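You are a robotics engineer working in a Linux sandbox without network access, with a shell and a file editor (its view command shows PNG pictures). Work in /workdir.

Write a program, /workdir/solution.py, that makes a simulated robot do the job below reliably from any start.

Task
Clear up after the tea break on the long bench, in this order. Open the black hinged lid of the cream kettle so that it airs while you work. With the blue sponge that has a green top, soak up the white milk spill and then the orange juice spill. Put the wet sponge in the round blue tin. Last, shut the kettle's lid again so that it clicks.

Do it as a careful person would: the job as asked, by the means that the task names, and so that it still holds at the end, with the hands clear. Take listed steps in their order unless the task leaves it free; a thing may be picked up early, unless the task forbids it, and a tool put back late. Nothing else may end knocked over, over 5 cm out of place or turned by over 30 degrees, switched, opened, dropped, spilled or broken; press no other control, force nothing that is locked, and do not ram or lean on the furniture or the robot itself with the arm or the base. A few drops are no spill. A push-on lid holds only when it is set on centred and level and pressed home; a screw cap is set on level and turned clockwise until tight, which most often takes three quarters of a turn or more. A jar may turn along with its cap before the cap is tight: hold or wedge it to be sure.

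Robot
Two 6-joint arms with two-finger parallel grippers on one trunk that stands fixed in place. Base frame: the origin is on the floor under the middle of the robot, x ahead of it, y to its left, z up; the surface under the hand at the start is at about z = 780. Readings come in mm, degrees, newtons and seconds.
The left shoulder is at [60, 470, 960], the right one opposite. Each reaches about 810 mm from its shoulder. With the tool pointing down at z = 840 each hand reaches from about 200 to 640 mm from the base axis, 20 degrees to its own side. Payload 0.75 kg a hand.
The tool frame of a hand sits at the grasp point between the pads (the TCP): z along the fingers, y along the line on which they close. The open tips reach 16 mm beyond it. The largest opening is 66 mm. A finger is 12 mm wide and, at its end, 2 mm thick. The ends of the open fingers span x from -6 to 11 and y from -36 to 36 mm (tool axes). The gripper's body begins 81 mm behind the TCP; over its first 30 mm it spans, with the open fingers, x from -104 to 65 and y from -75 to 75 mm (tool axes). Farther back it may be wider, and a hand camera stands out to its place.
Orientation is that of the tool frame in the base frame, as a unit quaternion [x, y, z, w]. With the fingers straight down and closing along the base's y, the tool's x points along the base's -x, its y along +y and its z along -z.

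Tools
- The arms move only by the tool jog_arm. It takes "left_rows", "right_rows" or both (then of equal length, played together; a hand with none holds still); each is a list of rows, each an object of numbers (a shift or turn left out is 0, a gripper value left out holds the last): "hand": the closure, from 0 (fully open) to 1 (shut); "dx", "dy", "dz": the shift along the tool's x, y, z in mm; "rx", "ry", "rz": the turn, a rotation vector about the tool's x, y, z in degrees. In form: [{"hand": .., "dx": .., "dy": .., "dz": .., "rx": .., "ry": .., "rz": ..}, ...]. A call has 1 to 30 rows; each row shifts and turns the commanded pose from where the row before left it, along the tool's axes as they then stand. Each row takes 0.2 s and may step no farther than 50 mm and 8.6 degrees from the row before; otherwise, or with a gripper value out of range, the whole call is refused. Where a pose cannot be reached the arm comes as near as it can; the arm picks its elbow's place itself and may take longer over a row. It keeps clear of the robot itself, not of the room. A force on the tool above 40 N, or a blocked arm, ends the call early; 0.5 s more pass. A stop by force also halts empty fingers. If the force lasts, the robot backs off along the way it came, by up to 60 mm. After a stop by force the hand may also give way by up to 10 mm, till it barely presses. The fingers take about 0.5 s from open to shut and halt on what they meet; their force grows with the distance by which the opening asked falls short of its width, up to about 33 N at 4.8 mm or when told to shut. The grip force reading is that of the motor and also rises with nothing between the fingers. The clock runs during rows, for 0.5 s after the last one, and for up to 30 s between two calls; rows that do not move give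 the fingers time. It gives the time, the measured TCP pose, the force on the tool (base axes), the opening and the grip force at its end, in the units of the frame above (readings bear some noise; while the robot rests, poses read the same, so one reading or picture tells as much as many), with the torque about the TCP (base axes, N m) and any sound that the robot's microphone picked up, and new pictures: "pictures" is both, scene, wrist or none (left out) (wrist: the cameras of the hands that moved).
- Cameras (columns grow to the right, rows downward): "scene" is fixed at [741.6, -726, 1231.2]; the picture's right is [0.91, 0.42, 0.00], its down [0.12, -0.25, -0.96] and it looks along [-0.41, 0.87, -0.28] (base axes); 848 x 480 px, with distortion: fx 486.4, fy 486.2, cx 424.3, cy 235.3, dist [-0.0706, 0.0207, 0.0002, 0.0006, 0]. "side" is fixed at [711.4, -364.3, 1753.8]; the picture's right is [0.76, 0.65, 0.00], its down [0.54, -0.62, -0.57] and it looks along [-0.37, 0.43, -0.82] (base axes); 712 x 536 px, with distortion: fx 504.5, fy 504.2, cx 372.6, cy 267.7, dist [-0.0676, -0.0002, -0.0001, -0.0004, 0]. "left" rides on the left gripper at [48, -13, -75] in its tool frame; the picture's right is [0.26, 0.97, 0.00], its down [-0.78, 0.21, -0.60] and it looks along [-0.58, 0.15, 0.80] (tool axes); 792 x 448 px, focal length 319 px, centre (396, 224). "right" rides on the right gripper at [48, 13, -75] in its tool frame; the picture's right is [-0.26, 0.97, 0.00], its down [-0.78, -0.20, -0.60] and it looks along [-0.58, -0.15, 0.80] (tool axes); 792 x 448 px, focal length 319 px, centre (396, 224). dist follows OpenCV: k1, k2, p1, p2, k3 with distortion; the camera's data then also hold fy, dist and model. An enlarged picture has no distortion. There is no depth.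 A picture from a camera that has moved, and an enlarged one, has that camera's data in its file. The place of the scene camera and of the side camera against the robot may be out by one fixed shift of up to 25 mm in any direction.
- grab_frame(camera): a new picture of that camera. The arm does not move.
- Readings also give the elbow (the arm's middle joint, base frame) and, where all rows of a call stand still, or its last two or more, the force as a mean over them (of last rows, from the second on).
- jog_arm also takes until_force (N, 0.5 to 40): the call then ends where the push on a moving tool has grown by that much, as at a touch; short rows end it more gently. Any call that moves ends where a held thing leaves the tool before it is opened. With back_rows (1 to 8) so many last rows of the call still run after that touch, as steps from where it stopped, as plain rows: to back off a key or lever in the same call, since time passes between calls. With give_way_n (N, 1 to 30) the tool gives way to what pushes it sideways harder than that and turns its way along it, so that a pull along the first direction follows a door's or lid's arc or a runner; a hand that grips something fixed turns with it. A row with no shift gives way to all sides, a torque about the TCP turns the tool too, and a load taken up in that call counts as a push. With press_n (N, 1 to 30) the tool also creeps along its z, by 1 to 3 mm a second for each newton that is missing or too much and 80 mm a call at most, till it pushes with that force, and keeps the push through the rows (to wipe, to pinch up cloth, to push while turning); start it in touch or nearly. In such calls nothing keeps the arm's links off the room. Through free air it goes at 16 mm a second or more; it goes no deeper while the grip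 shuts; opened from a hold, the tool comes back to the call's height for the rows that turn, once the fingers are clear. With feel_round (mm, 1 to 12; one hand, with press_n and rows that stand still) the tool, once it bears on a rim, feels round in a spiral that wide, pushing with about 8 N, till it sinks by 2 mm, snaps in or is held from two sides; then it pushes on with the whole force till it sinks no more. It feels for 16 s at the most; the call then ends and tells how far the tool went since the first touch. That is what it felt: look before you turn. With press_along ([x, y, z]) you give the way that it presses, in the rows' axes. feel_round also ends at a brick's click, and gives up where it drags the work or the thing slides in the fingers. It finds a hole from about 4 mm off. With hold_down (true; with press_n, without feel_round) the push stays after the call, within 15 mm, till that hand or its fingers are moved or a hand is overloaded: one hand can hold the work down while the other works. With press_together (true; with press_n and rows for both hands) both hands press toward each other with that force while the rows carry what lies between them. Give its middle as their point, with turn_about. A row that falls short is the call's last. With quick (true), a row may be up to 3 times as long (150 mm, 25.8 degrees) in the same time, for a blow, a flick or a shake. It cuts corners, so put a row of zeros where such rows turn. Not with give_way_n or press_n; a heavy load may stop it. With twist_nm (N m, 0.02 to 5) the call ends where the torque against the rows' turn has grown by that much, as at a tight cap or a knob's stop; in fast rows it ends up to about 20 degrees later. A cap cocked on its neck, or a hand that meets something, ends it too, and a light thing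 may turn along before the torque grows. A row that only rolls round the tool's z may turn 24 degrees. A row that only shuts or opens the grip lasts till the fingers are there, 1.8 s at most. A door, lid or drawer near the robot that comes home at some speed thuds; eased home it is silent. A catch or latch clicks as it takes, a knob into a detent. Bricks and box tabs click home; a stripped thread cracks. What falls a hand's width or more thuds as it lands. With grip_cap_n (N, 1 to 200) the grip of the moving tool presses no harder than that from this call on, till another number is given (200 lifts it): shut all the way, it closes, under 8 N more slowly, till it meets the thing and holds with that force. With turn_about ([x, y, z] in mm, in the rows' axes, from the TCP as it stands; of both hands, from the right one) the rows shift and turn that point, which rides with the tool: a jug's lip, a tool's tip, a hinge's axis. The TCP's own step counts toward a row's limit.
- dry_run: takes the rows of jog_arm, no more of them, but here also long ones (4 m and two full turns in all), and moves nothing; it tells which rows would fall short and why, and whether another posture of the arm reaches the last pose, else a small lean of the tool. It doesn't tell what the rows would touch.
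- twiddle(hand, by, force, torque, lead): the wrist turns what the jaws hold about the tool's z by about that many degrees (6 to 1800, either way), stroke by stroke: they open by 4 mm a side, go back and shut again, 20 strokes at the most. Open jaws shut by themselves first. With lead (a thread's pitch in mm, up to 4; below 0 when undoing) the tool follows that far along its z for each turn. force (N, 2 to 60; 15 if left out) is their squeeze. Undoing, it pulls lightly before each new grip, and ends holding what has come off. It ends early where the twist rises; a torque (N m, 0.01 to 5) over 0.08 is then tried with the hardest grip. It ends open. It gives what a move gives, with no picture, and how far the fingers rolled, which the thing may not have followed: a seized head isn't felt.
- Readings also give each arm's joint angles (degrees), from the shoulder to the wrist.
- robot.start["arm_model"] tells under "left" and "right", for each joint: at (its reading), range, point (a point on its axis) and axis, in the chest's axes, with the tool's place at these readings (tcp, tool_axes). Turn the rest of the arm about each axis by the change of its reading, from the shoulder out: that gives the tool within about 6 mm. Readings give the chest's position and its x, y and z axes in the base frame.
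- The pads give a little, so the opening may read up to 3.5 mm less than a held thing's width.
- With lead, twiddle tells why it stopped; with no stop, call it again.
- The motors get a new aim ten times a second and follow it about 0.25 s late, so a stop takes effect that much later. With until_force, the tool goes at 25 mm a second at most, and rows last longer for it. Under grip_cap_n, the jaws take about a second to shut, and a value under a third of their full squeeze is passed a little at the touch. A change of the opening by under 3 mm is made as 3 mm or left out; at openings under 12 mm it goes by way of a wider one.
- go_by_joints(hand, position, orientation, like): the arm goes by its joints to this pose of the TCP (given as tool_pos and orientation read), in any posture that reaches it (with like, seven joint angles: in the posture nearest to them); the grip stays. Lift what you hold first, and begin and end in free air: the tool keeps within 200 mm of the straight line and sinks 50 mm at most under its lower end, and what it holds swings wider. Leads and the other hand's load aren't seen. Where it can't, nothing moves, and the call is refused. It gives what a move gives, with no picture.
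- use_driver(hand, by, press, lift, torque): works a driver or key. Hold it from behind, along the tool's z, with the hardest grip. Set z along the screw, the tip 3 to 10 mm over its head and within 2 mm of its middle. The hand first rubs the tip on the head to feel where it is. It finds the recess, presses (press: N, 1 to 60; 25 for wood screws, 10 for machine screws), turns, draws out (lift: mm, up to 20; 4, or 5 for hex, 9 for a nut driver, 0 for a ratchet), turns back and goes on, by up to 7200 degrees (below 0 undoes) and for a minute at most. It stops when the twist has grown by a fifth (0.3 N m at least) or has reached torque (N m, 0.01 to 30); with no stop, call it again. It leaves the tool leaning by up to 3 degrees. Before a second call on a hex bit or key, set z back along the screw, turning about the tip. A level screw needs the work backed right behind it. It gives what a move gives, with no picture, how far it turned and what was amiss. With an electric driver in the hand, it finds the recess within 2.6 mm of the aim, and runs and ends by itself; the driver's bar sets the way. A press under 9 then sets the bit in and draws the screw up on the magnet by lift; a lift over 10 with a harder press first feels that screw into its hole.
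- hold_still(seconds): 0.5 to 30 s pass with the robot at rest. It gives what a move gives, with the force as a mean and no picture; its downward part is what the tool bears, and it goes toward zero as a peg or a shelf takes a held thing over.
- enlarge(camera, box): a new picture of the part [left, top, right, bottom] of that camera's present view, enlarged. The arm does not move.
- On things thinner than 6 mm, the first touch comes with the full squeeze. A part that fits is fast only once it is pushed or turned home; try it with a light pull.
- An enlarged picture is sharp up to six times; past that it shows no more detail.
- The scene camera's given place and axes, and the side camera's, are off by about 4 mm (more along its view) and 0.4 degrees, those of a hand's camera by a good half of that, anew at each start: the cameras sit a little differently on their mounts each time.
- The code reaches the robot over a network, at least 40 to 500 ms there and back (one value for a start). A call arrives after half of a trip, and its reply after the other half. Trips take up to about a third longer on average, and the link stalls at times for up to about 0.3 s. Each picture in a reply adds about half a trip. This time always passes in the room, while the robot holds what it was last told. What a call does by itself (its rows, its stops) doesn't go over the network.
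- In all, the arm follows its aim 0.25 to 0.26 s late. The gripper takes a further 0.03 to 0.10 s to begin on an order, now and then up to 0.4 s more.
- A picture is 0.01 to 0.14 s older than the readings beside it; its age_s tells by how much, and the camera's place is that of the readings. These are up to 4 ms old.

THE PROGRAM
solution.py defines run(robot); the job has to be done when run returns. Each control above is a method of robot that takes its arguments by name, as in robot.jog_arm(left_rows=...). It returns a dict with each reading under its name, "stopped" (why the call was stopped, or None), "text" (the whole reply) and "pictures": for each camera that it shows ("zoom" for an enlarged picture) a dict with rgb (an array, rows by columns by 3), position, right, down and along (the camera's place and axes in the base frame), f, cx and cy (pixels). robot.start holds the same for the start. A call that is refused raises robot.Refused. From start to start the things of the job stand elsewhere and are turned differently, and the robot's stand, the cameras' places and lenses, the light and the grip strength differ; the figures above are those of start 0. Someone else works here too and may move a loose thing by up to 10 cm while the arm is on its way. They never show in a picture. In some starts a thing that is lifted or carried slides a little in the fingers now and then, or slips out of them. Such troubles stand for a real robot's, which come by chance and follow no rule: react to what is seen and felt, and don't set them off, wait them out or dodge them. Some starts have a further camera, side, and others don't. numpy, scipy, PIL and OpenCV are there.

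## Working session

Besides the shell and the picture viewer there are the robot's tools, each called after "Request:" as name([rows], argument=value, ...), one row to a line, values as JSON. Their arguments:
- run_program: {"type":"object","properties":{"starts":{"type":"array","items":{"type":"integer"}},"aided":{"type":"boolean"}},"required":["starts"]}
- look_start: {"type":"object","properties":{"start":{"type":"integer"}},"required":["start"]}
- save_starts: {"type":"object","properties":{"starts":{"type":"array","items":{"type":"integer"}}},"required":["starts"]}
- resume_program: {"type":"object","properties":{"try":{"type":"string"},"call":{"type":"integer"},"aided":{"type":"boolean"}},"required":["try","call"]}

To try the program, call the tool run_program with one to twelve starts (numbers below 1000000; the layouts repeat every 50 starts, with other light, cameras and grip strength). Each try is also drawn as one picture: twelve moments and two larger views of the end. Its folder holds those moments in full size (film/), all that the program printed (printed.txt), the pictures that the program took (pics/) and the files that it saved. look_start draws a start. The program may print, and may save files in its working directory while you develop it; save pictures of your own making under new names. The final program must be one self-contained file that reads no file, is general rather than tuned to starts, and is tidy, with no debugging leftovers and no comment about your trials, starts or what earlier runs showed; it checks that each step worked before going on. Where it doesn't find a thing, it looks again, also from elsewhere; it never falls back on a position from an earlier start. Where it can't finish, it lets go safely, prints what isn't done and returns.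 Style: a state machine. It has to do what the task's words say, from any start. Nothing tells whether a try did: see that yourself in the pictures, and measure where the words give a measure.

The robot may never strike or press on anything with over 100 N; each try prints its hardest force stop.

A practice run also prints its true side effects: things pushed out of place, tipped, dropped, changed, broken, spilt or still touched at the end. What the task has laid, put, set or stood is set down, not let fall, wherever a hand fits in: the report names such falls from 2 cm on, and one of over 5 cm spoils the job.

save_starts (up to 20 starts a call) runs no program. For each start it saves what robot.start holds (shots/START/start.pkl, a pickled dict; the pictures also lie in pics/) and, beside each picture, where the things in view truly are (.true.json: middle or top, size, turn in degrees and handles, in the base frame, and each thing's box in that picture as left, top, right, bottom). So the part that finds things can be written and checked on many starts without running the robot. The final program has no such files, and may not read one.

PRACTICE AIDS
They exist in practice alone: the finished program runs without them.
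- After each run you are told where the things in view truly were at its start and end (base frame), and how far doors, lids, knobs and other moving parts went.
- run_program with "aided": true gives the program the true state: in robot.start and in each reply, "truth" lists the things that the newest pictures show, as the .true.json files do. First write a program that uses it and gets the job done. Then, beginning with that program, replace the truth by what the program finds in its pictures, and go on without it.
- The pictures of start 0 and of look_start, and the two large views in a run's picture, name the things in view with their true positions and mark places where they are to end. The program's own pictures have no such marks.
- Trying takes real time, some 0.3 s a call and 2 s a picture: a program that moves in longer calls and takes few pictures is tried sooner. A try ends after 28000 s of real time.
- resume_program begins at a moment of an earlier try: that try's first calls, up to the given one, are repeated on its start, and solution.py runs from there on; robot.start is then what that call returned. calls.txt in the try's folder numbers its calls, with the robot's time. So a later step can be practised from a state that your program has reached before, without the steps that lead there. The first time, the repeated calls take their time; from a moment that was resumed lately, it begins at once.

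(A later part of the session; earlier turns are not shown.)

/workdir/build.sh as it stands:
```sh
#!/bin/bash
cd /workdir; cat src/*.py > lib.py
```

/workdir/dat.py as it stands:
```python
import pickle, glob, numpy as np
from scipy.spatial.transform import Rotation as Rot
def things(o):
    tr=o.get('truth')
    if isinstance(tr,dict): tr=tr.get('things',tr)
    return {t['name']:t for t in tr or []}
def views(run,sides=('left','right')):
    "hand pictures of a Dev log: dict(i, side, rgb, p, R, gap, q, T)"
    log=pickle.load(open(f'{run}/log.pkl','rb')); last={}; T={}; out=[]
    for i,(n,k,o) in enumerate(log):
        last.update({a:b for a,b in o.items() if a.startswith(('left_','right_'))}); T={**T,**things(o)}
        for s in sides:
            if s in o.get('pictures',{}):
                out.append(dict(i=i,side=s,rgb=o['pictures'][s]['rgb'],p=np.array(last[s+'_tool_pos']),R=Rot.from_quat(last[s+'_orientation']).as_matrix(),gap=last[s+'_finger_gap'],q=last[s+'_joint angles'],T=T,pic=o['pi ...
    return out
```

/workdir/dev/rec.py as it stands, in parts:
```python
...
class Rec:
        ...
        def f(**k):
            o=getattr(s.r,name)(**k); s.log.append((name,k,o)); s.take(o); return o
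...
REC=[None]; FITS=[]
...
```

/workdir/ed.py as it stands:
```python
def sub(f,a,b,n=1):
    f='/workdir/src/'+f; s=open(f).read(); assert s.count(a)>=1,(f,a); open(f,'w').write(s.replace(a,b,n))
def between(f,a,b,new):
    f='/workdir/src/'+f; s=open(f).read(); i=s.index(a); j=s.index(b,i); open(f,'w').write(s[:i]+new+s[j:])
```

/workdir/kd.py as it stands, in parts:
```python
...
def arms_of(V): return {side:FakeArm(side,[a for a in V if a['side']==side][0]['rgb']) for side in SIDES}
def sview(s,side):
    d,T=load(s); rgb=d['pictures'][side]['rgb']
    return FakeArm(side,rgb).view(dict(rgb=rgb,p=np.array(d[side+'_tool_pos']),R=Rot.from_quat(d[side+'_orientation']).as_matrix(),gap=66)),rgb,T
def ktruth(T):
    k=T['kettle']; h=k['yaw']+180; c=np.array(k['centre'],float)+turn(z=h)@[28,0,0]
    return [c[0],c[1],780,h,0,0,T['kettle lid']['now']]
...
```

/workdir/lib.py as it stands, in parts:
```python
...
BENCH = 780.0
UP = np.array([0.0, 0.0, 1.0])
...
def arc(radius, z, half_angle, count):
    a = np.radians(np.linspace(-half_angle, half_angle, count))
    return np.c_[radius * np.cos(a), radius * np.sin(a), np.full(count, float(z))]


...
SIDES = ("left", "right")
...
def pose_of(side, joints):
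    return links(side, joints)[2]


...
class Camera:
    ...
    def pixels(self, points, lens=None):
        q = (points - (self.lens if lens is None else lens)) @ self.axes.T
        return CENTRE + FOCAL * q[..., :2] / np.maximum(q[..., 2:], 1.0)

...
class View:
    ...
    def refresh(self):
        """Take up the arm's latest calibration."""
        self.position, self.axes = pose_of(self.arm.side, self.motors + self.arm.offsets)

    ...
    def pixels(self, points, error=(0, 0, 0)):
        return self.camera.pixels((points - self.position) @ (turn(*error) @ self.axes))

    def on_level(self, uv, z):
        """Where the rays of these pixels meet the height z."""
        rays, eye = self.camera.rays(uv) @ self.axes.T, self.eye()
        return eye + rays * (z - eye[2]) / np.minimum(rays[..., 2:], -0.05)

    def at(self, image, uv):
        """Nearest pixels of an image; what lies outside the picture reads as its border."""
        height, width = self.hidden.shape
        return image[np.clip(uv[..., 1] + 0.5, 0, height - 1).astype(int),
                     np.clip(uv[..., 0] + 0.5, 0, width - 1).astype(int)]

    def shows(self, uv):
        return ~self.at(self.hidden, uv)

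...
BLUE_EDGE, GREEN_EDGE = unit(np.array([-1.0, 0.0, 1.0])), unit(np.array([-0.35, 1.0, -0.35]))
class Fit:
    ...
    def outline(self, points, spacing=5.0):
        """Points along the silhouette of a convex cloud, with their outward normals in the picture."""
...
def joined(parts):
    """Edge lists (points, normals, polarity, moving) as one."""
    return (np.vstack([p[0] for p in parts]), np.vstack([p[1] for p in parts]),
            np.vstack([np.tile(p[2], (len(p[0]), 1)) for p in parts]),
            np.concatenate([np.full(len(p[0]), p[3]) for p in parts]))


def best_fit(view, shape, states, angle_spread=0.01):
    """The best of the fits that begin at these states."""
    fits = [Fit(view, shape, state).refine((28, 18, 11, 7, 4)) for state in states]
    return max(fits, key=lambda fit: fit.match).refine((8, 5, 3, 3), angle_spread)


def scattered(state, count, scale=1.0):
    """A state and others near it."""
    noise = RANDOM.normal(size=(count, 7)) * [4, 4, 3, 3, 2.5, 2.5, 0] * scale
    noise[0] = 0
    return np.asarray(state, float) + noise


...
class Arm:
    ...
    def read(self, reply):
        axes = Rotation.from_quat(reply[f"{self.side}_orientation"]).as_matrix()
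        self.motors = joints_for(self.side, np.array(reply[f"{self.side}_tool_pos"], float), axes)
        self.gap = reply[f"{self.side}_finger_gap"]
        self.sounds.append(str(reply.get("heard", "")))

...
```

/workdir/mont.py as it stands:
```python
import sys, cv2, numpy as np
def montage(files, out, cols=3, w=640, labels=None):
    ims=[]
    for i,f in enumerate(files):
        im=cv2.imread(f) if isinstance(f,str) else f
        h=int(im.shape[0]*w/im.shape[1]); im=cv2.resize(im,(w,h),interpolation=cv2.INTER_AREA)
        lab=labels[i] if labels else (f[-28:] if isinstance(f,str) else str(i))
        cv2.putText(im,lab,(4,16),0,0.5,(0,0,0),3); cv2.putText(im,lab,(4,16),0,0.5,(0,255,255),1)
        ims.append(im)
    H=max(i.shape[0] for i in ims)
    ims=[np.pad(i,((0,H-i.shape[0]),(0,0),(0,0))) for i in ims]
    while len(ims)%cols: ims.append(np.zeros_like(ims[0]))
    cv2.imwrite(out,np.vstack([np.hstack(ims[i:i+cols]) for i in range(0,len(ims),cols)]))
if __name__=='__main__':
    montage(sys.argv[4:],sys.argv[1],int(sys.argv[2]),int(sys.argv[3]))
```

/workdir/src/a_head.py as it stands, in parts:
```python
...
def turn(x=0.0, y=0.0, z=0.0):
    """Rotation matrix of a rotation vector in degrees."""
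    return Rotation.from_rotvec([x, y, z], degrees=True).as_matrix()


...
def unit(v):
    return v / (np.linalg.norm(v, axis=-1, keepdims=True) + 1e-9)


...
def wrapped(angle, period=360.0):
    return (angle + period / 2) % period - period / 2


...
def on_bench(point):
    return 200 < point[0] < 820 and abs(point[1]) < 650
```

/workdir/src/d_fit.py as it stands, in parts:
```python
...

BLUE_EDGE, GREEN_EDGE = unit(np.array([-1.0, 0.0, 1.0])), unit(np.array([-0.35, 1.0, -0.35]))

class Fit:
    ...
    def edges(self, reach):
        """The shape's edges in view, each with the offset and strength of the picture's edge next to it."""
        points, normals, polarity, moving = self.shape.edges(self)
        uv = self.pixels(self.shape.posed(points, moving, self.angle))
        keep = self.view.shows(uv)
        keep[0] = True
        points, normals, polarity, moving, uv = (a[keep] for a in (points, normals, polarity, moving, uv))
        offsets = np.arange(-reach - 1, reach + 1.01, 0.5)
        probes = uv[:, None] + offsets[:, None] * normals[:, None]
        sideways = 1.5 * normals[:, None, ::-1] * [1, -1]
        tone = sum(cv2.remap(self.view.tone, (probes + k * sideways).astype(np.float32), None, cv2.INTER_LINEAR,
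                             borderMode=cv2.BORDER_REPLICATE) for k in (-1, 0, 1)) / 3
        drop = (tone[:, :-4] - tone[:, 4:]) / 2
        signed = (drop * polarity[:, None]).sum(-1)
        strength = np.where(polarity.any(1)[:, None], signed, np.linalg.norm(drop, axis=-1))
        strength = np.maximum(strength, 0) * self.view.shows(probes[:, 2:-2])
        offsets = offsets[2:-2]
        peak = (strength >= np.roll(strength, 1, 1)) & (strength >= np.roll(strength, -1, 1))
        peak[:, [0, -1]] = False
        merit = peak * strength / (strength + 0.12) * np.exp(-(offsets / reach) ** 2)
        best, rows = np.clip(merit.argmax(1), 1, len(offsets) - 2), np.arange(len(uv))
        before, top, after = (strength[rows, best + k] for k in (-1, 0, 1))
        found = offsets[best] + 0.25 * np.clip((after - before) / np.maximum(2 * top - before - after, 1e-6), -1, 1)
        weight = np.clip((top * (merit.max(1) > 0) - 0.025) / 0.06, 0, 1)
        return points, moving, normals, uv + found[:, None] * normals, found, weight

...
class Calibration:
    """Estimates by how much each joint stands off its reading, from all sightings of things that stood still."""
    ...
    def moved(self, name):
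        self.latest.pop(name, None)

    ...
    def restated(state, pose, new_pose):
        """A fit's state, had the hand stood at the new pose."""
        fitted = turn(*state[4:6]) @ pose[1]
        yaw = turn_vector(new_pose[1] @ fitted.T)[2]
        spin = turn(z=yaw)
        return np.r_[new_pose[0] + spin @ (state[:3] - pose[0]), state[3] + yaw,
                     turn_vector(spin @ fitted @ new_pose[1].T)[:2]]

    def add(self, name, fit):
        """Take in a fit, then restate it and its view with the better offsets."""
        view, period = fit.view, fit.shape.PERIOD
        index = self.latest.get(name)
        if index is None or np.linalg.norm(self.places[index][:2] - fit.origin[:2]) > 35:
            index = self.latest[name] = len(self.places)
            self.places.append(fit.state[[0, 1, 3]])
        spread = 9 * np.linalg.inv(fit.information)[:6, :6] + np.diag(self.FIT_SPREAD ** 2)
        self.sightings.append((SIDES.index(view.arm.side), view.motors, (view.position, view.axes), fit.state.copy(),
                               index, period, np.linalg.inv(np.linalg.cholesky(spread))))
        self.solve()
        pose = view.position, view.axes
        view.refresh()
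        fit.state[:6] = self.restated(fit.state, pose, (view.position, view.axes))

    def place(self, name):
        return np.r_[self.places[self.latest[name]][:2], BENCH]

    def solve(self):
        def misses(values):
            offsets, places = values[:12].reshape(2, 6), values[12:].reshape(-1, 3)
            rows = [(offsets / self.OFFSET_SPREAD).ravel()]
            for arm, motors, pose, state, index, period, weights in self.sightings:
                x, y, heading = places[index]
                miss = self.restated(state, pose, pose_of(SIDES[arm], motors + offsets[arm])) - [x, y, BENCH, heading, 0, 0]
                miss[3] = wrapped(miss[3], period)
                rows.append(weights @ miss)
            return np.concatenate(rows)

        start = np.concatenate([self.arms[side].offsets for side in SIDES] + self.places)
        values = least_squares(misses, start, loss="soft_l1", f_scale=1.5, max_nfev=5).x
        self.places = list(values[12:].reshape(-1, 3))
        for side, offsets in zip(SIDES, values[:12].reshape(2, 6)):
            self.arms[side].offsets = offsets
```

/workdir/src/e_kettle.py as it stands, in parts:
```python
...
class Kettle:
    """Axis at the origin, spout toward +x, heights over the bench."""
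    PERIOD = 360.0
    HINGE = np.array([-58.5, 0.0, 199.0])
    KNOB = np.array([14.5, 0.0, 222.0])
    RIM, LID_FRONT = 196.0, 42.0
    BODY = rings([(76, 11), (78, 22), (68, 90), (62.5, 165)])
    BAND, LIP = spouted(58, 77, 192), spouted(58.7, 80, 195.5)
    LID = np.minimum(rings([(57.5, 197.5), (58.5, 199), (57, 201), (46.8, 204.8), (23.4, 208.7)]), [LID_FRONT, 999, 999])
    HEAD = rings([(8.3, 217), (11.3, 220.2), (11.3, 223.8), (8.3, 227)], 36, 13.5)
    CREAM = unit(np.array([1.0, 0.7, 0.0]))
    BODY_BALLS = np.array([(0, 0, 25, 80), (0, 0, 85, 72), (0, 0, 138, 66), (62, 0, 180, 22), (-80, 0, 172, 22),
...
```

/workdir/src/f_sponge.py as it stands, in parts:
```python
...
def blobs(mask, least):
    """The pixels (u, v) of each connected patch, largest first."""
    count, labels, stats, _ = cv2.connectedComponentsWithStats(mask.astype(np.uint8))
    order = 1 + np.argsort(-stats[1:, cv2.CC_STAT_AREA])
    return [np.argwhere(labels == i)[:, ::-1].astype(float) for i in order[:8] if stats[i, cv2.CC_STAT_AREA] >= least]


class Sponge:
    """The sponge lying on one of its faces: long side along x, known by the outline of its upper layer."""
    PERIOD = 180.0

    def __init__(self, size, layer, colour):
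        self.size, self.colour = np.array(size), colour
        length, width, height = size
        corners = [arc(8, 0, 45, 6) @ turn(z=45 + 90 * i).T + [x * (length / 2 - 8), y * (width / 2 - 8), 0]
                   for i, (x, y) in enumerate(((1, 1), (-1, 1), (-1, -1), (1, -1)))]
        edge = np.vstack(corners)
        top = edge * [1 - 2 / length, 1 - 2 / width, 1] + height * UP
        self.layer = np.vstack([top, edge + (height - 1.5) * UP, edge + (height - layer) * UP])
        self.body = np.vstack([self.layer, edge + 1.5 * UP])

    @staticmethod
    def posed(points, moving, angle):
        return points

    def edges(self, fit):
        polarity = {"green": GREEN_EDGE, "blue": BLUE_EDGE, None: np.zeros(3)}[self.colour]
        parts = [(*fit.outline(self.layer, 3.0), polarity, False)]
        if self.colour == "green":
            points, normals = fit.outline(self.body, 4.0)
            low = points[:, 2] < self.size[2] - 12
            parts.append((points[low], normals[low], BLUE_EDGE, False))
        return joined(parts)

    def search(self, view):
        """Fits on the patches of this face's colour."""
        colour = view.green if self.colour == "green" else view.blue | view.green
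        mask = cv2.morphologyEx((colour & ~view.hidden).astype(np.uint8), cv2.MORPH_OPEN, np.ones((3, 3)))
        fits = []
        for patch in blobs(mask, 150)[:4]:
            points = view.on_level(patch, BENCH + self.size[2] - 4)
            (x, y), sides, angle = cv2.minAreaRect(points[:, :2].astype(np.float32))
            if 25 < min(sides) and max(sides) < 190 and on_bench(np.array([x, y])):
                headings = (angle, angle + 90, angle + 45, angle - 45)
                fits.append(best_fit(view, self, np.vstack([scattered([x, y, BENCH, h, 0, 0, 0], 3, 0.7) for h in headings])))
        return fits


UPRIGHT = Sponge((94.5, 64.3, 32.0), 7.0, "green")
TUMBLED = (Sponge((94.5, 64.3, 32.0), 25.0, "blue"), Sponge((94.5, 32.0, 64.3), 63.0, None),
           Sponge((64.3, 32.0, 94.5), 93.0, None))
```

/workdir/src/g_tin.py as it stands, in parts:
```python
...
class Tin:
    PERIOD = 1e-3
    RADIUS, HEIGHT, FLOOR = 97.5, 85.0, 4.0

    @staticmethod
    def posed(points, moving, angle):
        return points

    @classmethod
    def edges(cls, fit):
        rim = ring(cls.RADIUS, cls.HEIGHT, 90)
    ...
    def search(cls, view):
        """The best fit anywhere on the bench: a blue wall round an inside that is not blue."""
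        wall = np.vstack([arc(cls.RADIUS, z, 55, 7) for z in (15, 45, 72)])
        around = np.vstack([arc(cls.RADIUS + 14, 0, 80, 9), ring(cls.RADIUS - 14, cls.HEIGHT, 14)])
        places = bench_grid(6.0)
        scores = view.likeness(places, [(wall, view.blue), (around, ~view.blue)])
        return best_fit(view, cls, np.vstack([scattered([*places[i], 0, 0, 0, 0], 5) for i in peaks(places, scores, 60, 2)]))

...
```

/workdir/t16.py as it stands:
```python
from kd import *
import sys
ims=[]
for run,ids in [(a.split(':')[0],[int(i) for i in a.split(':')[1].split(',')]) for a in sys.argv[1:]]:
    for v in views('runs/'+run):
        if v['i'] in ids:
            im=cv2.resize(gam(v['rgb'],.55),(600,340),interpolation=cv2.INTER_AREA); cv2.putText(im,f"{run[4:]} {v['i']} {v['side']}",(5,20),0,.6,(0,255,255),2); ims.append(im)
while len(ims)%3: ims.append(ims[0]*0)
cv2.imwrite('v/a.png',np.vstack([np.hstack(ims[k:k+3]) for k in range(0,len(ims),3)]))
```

View /workdir/v/a.png

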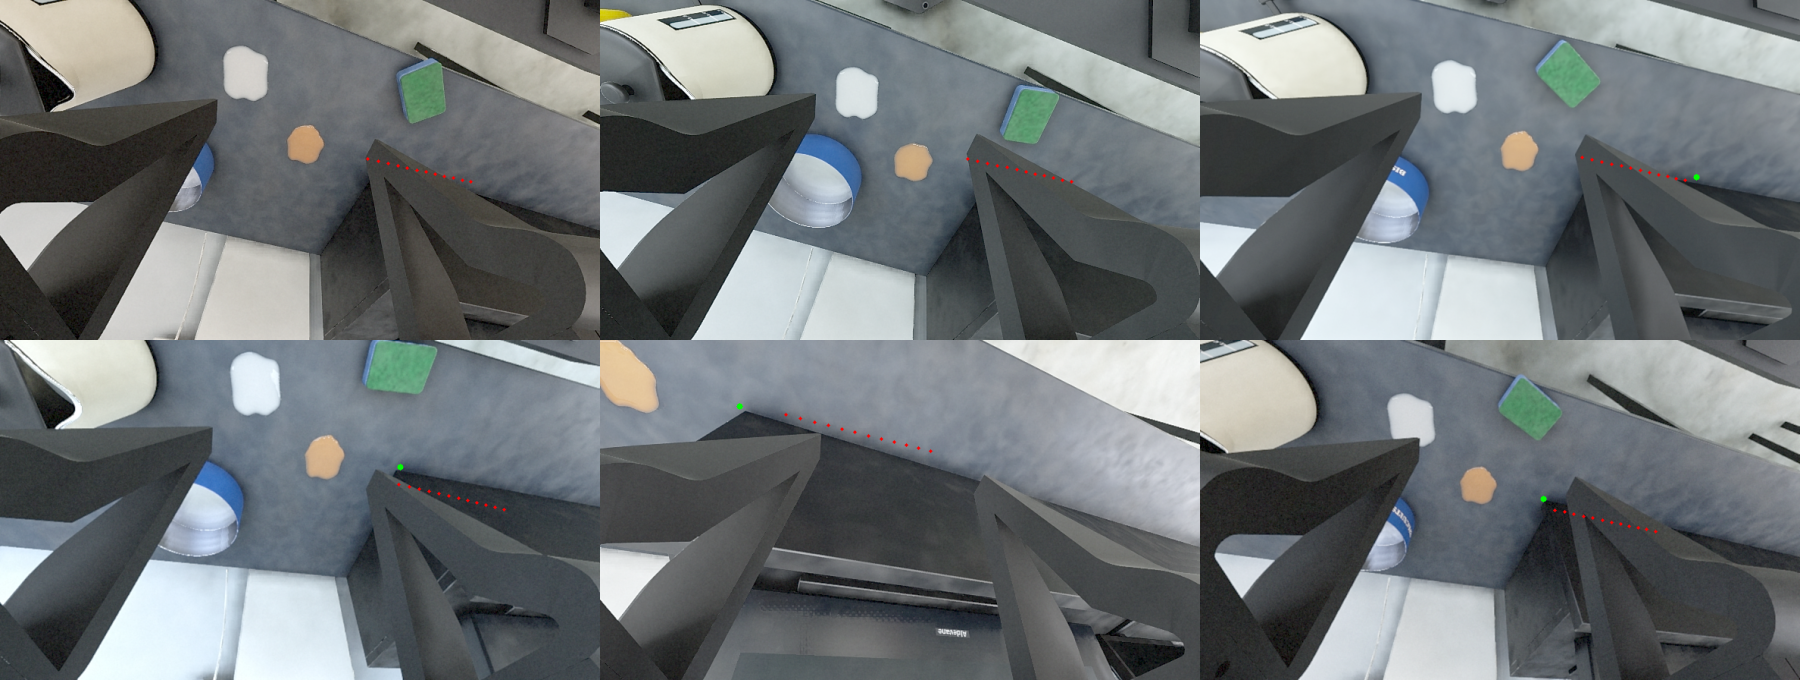

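```bash
cd /workdir && cp -r src src_018 && python - <<'E'
from ed import *
# ---- edge polarity with an unsigned share of brightness
sub('d_fit.py','''BLUE_EDGE, GREEN_EDGE = unit(np.array([-1.0, 0.0, 1.0])), unit(np.array([-0.35, 1.0, -0.35]))''',
 '''BLUE_EDGE, GREEN_EDGE, SPONGE_EDGE = unit(np.array([[-1.0, 0.0, 1.0], [-0.5, 1.0, -0.5], [-1.0, 0.6, 0.4]]))''')
sub('d_fit.py','''        signed = (drop * polarity[:, None]).sum(-1)
''','''        signed = (drop * polarity[:, None]).sum(-1) + self.shape.SHEEN * np.abs(drop.mean(-1))
''')
sub('e_kettle.py','    PERIOD = 360.0\n','    PERIOD, SHEEN = 360.0, 0.0\n')
sub('g_tin.py','    PERIOD = 1e-3\n','    PERIOD, SHEEN = 1e-3, 0.0\n')
sub('f_sponge.py','    PERIOD = 180.0\n','    PERIOD, SHEEN = 180.0, 0.27\n')
sub('f_sponge.py','None: np.zeros(3)}','"both": SPONGE_EDGE}')
between('f_sponge.py','UPRIGHT = ','\0','') if False else None
s=open('src/f_sponge.py').read(); s=s[:s.index('UPRIGHT = ')]+'''UPRIGHT = Sponge((94.5, 64.3, 32.0), 7.0, "green")
UPSIDE_DOWN = Sponge((94.5, 64.3, 32.0), 25.0, "blue")
ON_EDGE = Sponge((94.5, 32.0, 64.3), 63.0, "both")
'''; open('src/f_sponge.py','w').write(s)
E
./build.sh; cat > t19.py <<'E'
from kd import *
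import sys
for run,lo,hi in (('018_start14',30,76),('018_start28',34,136),('018_start30',33,92)):
    V=views('runs/'+run); A=arms_of(V); out=[]
    for v in V:
        if lo<=v['i']<=hi and v['gap']>60:
            view=A[v['side']].view(v); t=np.array(v['T']['sponge']['centre'])
            r=[max(sh.search(view),key=lambda f:f.match,default=None) for sh in (UPRIGHT,UPSIDE_DOWN,ON_EDGE)]
            if any(r):
                b=max(filter(None,r),key=lambda f:f.match)
                out.append(f"{v['i']}{v['side'][0]} z{int(v['p'][2])} tz{int(t[2])} "+'/'.join('-' if f is None else f'{f.match:.2f}' for f in r)+f" d{(b.origin-[t[0],t[1],780]).round().astype(int)} e{b.error[:2].round().astype(int)}")
    print(run,' | '.join(out))
E
python t19.py
```

```text
018_start14 30r z1236 tz796 0.76/0.36/0.39 d[-15  21  -2] e[6 2] | 32r z1206 tz796 0.79/0.46/0.45 d[18  9 -3] e[ 5 -1] | 34l z1153 tz796 0.82/0.35/0.36 d[-19   6   3] e[2 1] | 37l z879 tz796 0.89/0.38/0.33 d[-5  1 -1] e[3 1] | 40l z849 tz796 0.87/0.48/0.53 d[-5  0  0] e[1 1] | 42l z848 tz796 0.86/0.42/0.51 d[-5  0 -2] e[1 0] | 53r z1133 tz813 -/0.31/- d[-96 -64   1] e[-2  1] | 54r z1132 tz813 -/0.31/- d[-97 -60   0] e[-2  1] | 56r z1112 tz813 0.20/0.30/0.62 d[-21  -1  -3] e[4 0] | 63r z1139 tz813 -/0.33/0.36 d[ 198 -349    1] e[-1  4] | 66r z1112 tz813 -/0.35/0.59 d[  1 -29  -3] e[1 2] | 69r z903 tz813 -/0.36/- d[20  3  2] e[-1  2] | 72r z868 tz813 -/0.35/- d[10 -7  6] e[-5  2]
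018_start28 34l z1163 tz796 0.77/0.39/0.43 d[  2 -15   7] e[2 1] | 37l z868 tz796 0.89/0.35/0.44 d[-8  0 -4] e[ 4 -2] | 42l z1161 tz796 0.85/0.35/0.38 d[ 8 -2 11] e[ 4 -3] | 45l z871 tz796 0.91/0.38/0.47 d[-8  0 -4] e[ 4 -2] | 50l z1211 tz796 0.83/0.22/0.40 d[-26 -16   5] e[1 1] | 53l z866 tz796 0.90/0.32/0.57 d[-8  1 -4] e[ 3 -3] | 55l z841 tz796 0.86/0.66/0.49 d[-8 -1 -4] e[ 4 -2] | 65r z1187 tz845 -/0.38/0.50 d[-18  22   0] e[ 0 -1] | 72r z1187 tz849 -/0.61/0.64 d[-28 -26   4] e[-7 -1] | 80r z1187 tz849 -/0.52/0.65 d[17 57  0] e[-3 -2] | 88r z1187 tz850 -/0.52/0.54 d[ 8 81  0] e[-1 -2] | 95r z1094 tz812 -/0.33/0.74 d[22 -4 -5] e[ 3 -6] | 99r z912 tz812 -/0.39/0.71 d[  8 -31  -7] e[0 1] | 101r z888 tz812 -/0.39/0.73 d[ 15 -24 -12] e[1 1] | 106r z884 tz812 -/0.51/0.69 d[ 17 -25 -11] e[0 1] | 108r z887 tz812 0.35/0.38/0.62 d[ 12 -29  -9] e[2 2] | 119r z1087 tz812 -/0.36/0.79 d[-11 -30  -3] e[-2 -2] | 123r z901 tz812 -/0.33/- d[  2 -35   3] e[-1 -2] | 128r z875 tz812 -/0.34/0.73 d[ 10 -21  -2] e[ 1 -6] | 133r z878 tz812 -/0.37/0.73 d[ 10 -21  -3] e[ 1 -6] | 135r z875 tz812 -/0.39/0.74 d[  9 -21  -3] e[ 1 -6]
018_start30 33r z1170 tz796 0.78/0.51/0.61 d[1 2 5] e[1 2] | 36r z1231 tz796 0.77/0.00/0.55 d[14  9  1] e[-2  0] | 38l z1140 tz796 0.82/0.18/0.52 d[-36  -2  -1] e[1 0] | 41l z857 tz796 0.91/0.48/0.36 d[ 1 29 -2] e[ 0 -3] | 46l z1195 tz796 0.70/0.24/0.41 d[-22 -16   4] e[2 0] | 49l z853 tz796 0.91/0.34/0.35 d[ 3 27 -2] e[ 1 -3] | 51l z836 tz796 0.85/0.41/0.51 d[-2 25 -4] e[ 1 -4] | 61r z1235 tz843 0.47/0.28/0.37 d[ 2 17  0] e[0 0] | 68r z1236 tz839 0.53/0.36/0.38 d[28 65  0] e[1 1] | 75r z1236 tz839 0.51/0.38/0.33 d[19 56  0] e[0 1] | 82r z1174 tz796 0.70/0.34/0.35 d[ 3 12  2] e[0 1] | 86r z875 tz796 0.92/0.59/0.48 d[-4  5 -4] e[0 1] | 91r z844 tz796 0.90/0.52/0.29 d[-3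  3 -3] e[1 0]
```

```bash
cd /workdir && python t16.py 018_start14:53,56,63,66,69,72
```

```text
(no output)
```

View /workdir/v/a.png

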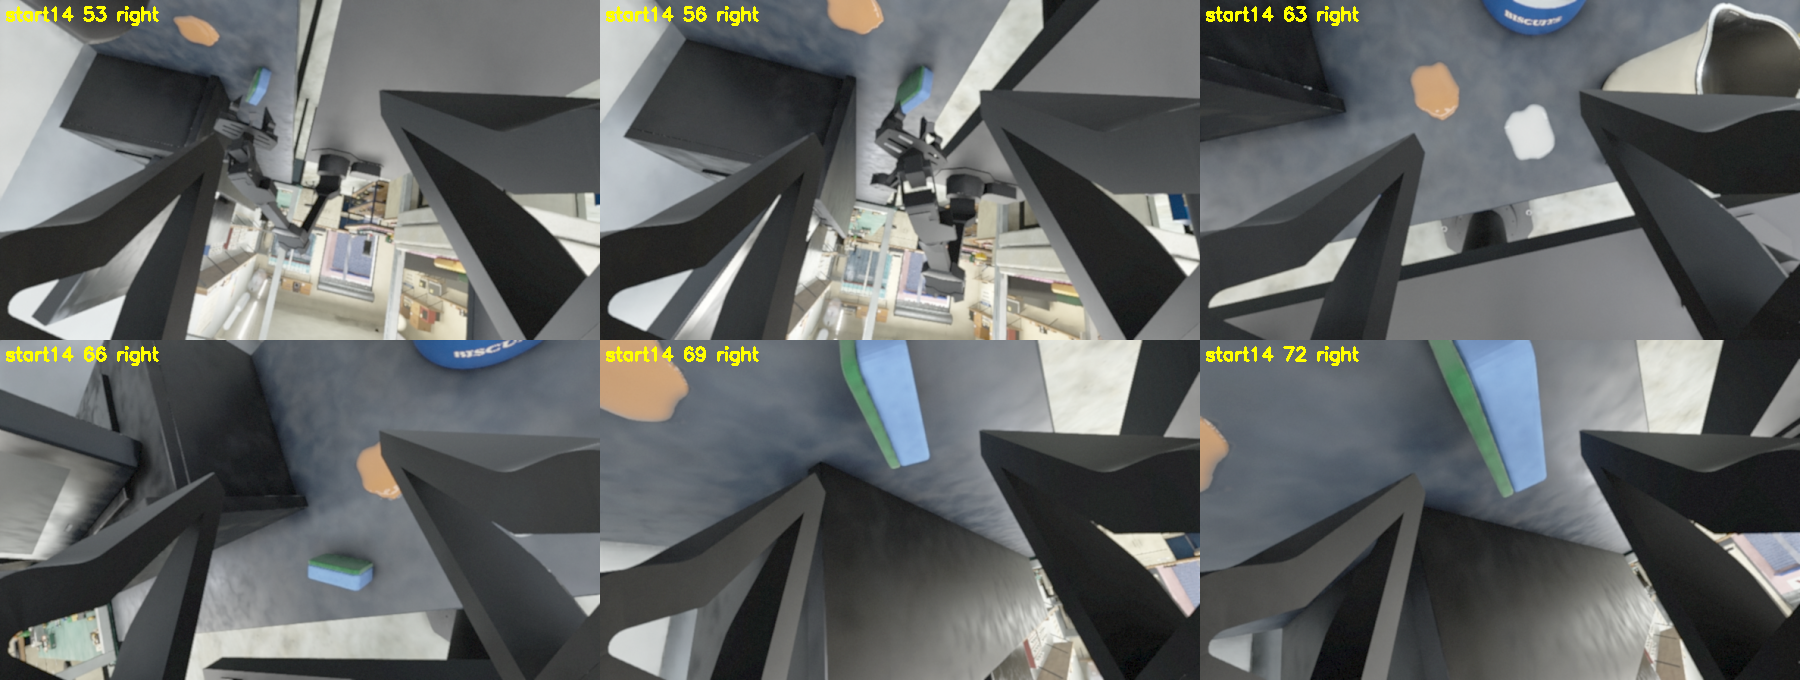

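```bash
cd /workdir && python - <<'E'
from kd import *
V=views('runs/018_start14'); A=arms_of(V)
for v in V:
    if v['i'] in (66,69,72):
        view=A[v['side']].view(v)
        for u,w in {66:[(448,318),(448,296),(500,250)],69:[(390,80),(340,70),(480,120)],72:[(410,100),(340,100),(480,120)]}[v['i']]: print(v['i'],view.rgb[w,u],view.blue[w,u],view.green[w,u],end='; ')
        print()
# bench colour extremes
r=[]
for s in range(40):
    view,rgb,T=sview(s,'left'); K=np.array(ktruth(T)[:3]); P=K+np.array([[x,y,0] for x in range(-60,40,20) for y in range(640,900,30)]); uv=view.pixels(P); c=view.at(view.rgb,uv)[view.shows(uv)]
    if len(c): r.append((np.percentile(c[:,2]/(c[:,0]+4),90),np.percentile(c[:,2]-c[:,0],90)))
print(np.sort(np.array(r),0)[-6:].round(2).T)
E
```

```text
66 [ 92.2 137.2 191. ] True False; 66 [28.8 47.5 36.1] False True; 66 [59.9 66.  72.3] False False; 
69 [ 92.7 138.5 200.6] True False; 69 [43.  96.8 55.9] False True; 69 [66.3 72.8 80.8] False False; 
72 [ 81.  120.5 178.4] True False; 72 [19.4 22.1 26. ] False False; 72 [ 94.   99.1 105.4] False False; 
[[ 1.2  1.2  1.3  1.3  1.3  1.4]
 [24.6 24.8 27.1 29.  30.  32.5]]
```

```bash
cd /workdir && python - <<'E'
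from ed import *
between('f_sponge.py','class Sponge:','    @staticmethod','''def slab(low, high):
    """A layer of the sponge, between these heights."""
    edge = np.vstack([arc(8, 0, 45, 6) @ turn(z=45 + 90 * i).T + [39.25 * x, 24.15 * y, 0]
                      for i, (x, y) in enumerate(((1, 1), (-1, 1), (-1, -1), (1, -1)))])
    return np.vstack([edge * [0.979, 0.969, 1] + high * UP, edge + (high - 1.5) * UP, edge + max(low, 1.5) * UP])


class Sponge:
    """The sponge lying on one of its faces: long side along x, known by the outline of its upper layer."""
    PERIOD, SHEEN = 180.0, 0.27

    def __init__(self, body, layer, polarity, colours):
        self.body, self.layer, self.polarity, self.colours = body, layer, polarity, colours
        self.size = np.r_[np.ptp(body, axis=0)[:2], body[:, 2].max()]

''')
s=open('src/f_sponge.py').read(); s=s[:s.index('    def edges(self, fit):')]+'''    def edges(self, fit):
        parts = [(*fit.outline(self.layer, 3.0), self.polarity, False)]
        if self is UPRIGHT:
            points, normals = fit.outline(self.body, 4.0)
            low = points[:, 2] < self.size[2] - 12
            parts.append((points[low], normals[low], BLUE_EDGE, False))
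        return joined(parts)

    def search(self, view):
        """Fits on the patches of this face's colours."""
        colour = np.any([getattr(view, name) for name in self.colours], 0) & ~view.hidden
        colour = cv2.morphologyEx(colour.astype(np.uint8), cv2.MORPH_CLOSE, np.ones((5, 5)))
        fits = []
        for patch in blobs(cv2.morphologyEx(colour, cv2.MORPH_OPEN, np.ones((3, 3))), 150)[:4]:
            points = view.on_level(patch, BENCH + self.size[2] - 4)
            (x, y), sides, angle = cv2.minAreaRect(points[:, :2].astype(np.float32))
            if 22 < min(sides) and max(sides) < 190 and on_bench(np.array([x, y])):
                headings = (angle, angle + 90, angle + 45, angle - 45)
                fits.append(best_fit(view, self, np.vstack([scattered([x, y, BENCH, h, 0, 0, 0], 3, 0.7) for h in headings])))
        return fits


UPRIGHT = Sponge(slab(0, 32), slab(25, 32), GREEN_EDGE, ["green"])
UPSIDE_DOWN = Sponge(slab(0, 32), slab(7, 32), BLUE_EDGE, ["blue"])
ON_EDGE = Sponge(*[(slab(0, 32) - 16 * UP) @ turn(x=90).T + 32.15 * UP] * 2, SPONGE_EDGE, ["green", "blue"])
'''; open('src/f_sponge.py','w').write(s)
E
./build.sh; python t19.py | sed 's/ e\[[^]]*\]//g'
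```

```text
018_start14 30r z1236 tz796 0.76/-/0.40 d[-16  20  -2] | 32r z1206 tz796 0.79/0.26/0.55 d[18  9 -3] | 34l z1153 tz796 0.82/-/0.35 d[-18   5   3] | 37l z879 tz796 0.89/-/0.43 d[-5  1 -1] | 40l z849 tz796 0.87/-/0.29 d[-5  0  0] | 42l z848 tz796 0.86/-/0.25 d[-5  0 -2] | 53r z1133 tz813 -/0.29/0.61 d[-42 -13   0] | 54r z1132 tz813 -/0.30/0.61 d[-38 -14   0] | 56r z1112 tz813 0.28/0.30/0.65 d[-23   0  -1] | 61r z1150 tz813 -/0.48/0.82 d[-22 -17   1] | 63r z1139 tz813 -/0.33/0.31 d[ 257 -347    0] | 66r z1112 tz813 -/0.35/0.62 d[ 0 -8  3] | 69r z903 tz813 -/0.48/0.73 d[-1 -6 -2] | 72r z868 tz813 -/0.32/0.72 d[-4 -6 -6]
018_start28 34l z1163 tz796 0.77/-/0.46 d[  2 -15   7] | 37l z868 tz796 0.89/-/0.44 d[-8  0 -4] | 42l z1161 tz796 0.85/-/0.43 d[ 8 -2 11] | 45l z871 tz796 0.91/-/0.60 d[-8  0 -4] | 50l z1211 tz796 0.83/-/0.41 d[-26 -16   5] | 53l z866 tz796 0.90/-/0.60 d[-8  1 -4] | 55l z841 tz796 0.86/0.53/0.46 d[-8 -1 -4] | 65r z1187 tz845 -/0.34/0.51 d[-9  9  1] | 72r z1187 tz849 -/0.61/0.63 d[-32 -29   5] | 80r z1187 tz849 -/0.52/0.64 d[21 59  1] | 88r z1187 tz850 -/0.49/0.56 d[-10  73   0] | 95r z1094 tz812 -/0.34/0.73 d[  3 -17  -2] | 99r z912 tz812 -/0.48/0.75 d[ 17 -25  -4] | 101r z888 tz812 -/0.39/0.64 d[ 33 -16  -7] | 106r z884 tz812 -/0.48/0.59 d[ 17 -24  -6] | 108r z887 tz812 0.35/0.39/0.76 d[ 30 -23  -7] | 119r z1087 tz812 -/0.36/0.79 d[ -8 -26   1] | 123r z901 tz812 -/0.24/0.89 d[  7 -18   1] | 128r z875 tz812 -/0.35/0.84 d[  9 -19   3] | 133r z878 tz812 -/0.34/0.85 d[  9 -19   2] | 135r z875 tz812 -/0.33/0.87 d[  9 -19   2]
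018_start30 33r z1170 tz796 0.78/0.45/0.64 d[1 2 5] | 36r z1231 tz796 0.77/-/0.54 d[15  9  1] | 38l z1140 tz796 0.82/-/0.51 d[-36  -2   0] | 41l z857 tz796 0.91/0.17/0.39 d[ 1 29 -2] | 46l z1195 tz796 0.70/-/0.41 d[-23 -16   4] | 49l z853 tz796 0.91/-/0.31 d[ 3 27 -2] | 51l z836 tz796 0.85/-/0.41 d[-2 25 -4] | 61r z1235 tz843 0.47/-/0.37 d[ 2 17  0] | 68r z1236 tz839 0.53/-/0.37 d[28 66  0] | 75r z1236 tz839 0.52/0.22/0.34 d[19 57  0] | 82r z1174 tz796 0.70/-/0.35 d[ 3 12  2] | 86r z875 tz796 0.92/-/0.51 d[-4  5 -4] | 91r z844 tz796 0.90/-/0.50 d[-3  3 -3]
```

```bash
cd /workdir && python - <<'E'
from ed import *
between('d_fit.py','    def add(self, name, fit):','    def place(self','''    def add(self, name, fit):
        """Take in a fit, then restate it and its view with the better offsets.
        Where no likely offsets reconcile it with the thing's earlier sightings, the thing has been moved."""
        view = fit.view
        spread = 9 * np.linalg.inv(fit.information)[:6, :6] + np.diag(self.FIT_SPREAD ** 2)
        sighting = (SIDES.index(view.arm.side), view.motors, (view.position, view.axes), fit.state.copy(),
                    fit.shape.PERIOD, np.linalg.inv(np.linalg.cholesky(spread)))
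        index = len(self.places)
        solution = self.solved((index, *sighting), [fit.state[[0, 1, 3]]])
        if name in self.latest:
            unmoved = self.solved((self.latest[name], *sighting), [])
            if REC: REC[0].job.note("cal", name, view.arm.side[0], unmoved.cost - solution.cost, fit.origin[:2] - self.places[self.latest[name]][:2])
            if unmoved.cost < solution.cost + 8:
                index, solution = self.latest[name], unmoved
        self.latest[name] = index
        self.sightings.append((index, *sighting))
        self.places = list(solution.x[12:].reshape(-1, 3))
        for side, offsets in zip(SIDES, solution.x[:12].reshape(2, 6)):
            self.arms[side].offsets = offsets
        pose = view.position, view.axes
        view.refresh()
        fit.state[:6] = self.restated(fit.state, pose, (view.position, view.axes))

''')
s=open('src/d_fit.py').read(); s=s[:s.index('    def solve(self):')]+'''    def solved(self, sighting, new_places):
        def misses(values):
            offsets, places = values[:12].reshape(2, 6), values[12:].reshape(-1, 3)
            rows = [(offsets / self.OFFSET_SPREAD).ravel()]
            for index, arm, motors, pose, state, period, weights in (*self.sightings, sighting):
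                x, y, heading = places[index]
                miss = self.restated(state, pose, pose_of(SIDES[arm], motors + offsets[arm])) - [x, y, BENCH, heading, 0, 0]
                miss[3] = wrapped(miss[3], period)
                rows.append(weights @ miss)
            return np.concatenate(rows)

        start = np.concatenate([self.arms[side].offsets for side in SIDES] + self.places + new_places)
        return least_squares(misses, start, loss="soft_l1", f_scale=1.5, max_nfev=8)
'''; open('src/d_fit.py','w').write(s)
E
python - <<'E'
import pickle,numpy as np,time
from kd import *
# time of one evaluation
c=Calibration({})
st=np.array([300,100,780,20,1,1,0.]); q=np.array([0,-20,85,0,115,0.]); p=pose_of('left',q)
t=time.time()
for _ in range(1000): c.restated(st,p,pose_of('left',q+.1))
print(time.time()-t,'ms per sighting')
E
```

```text
0.22162127494812012 ms per sighting
```

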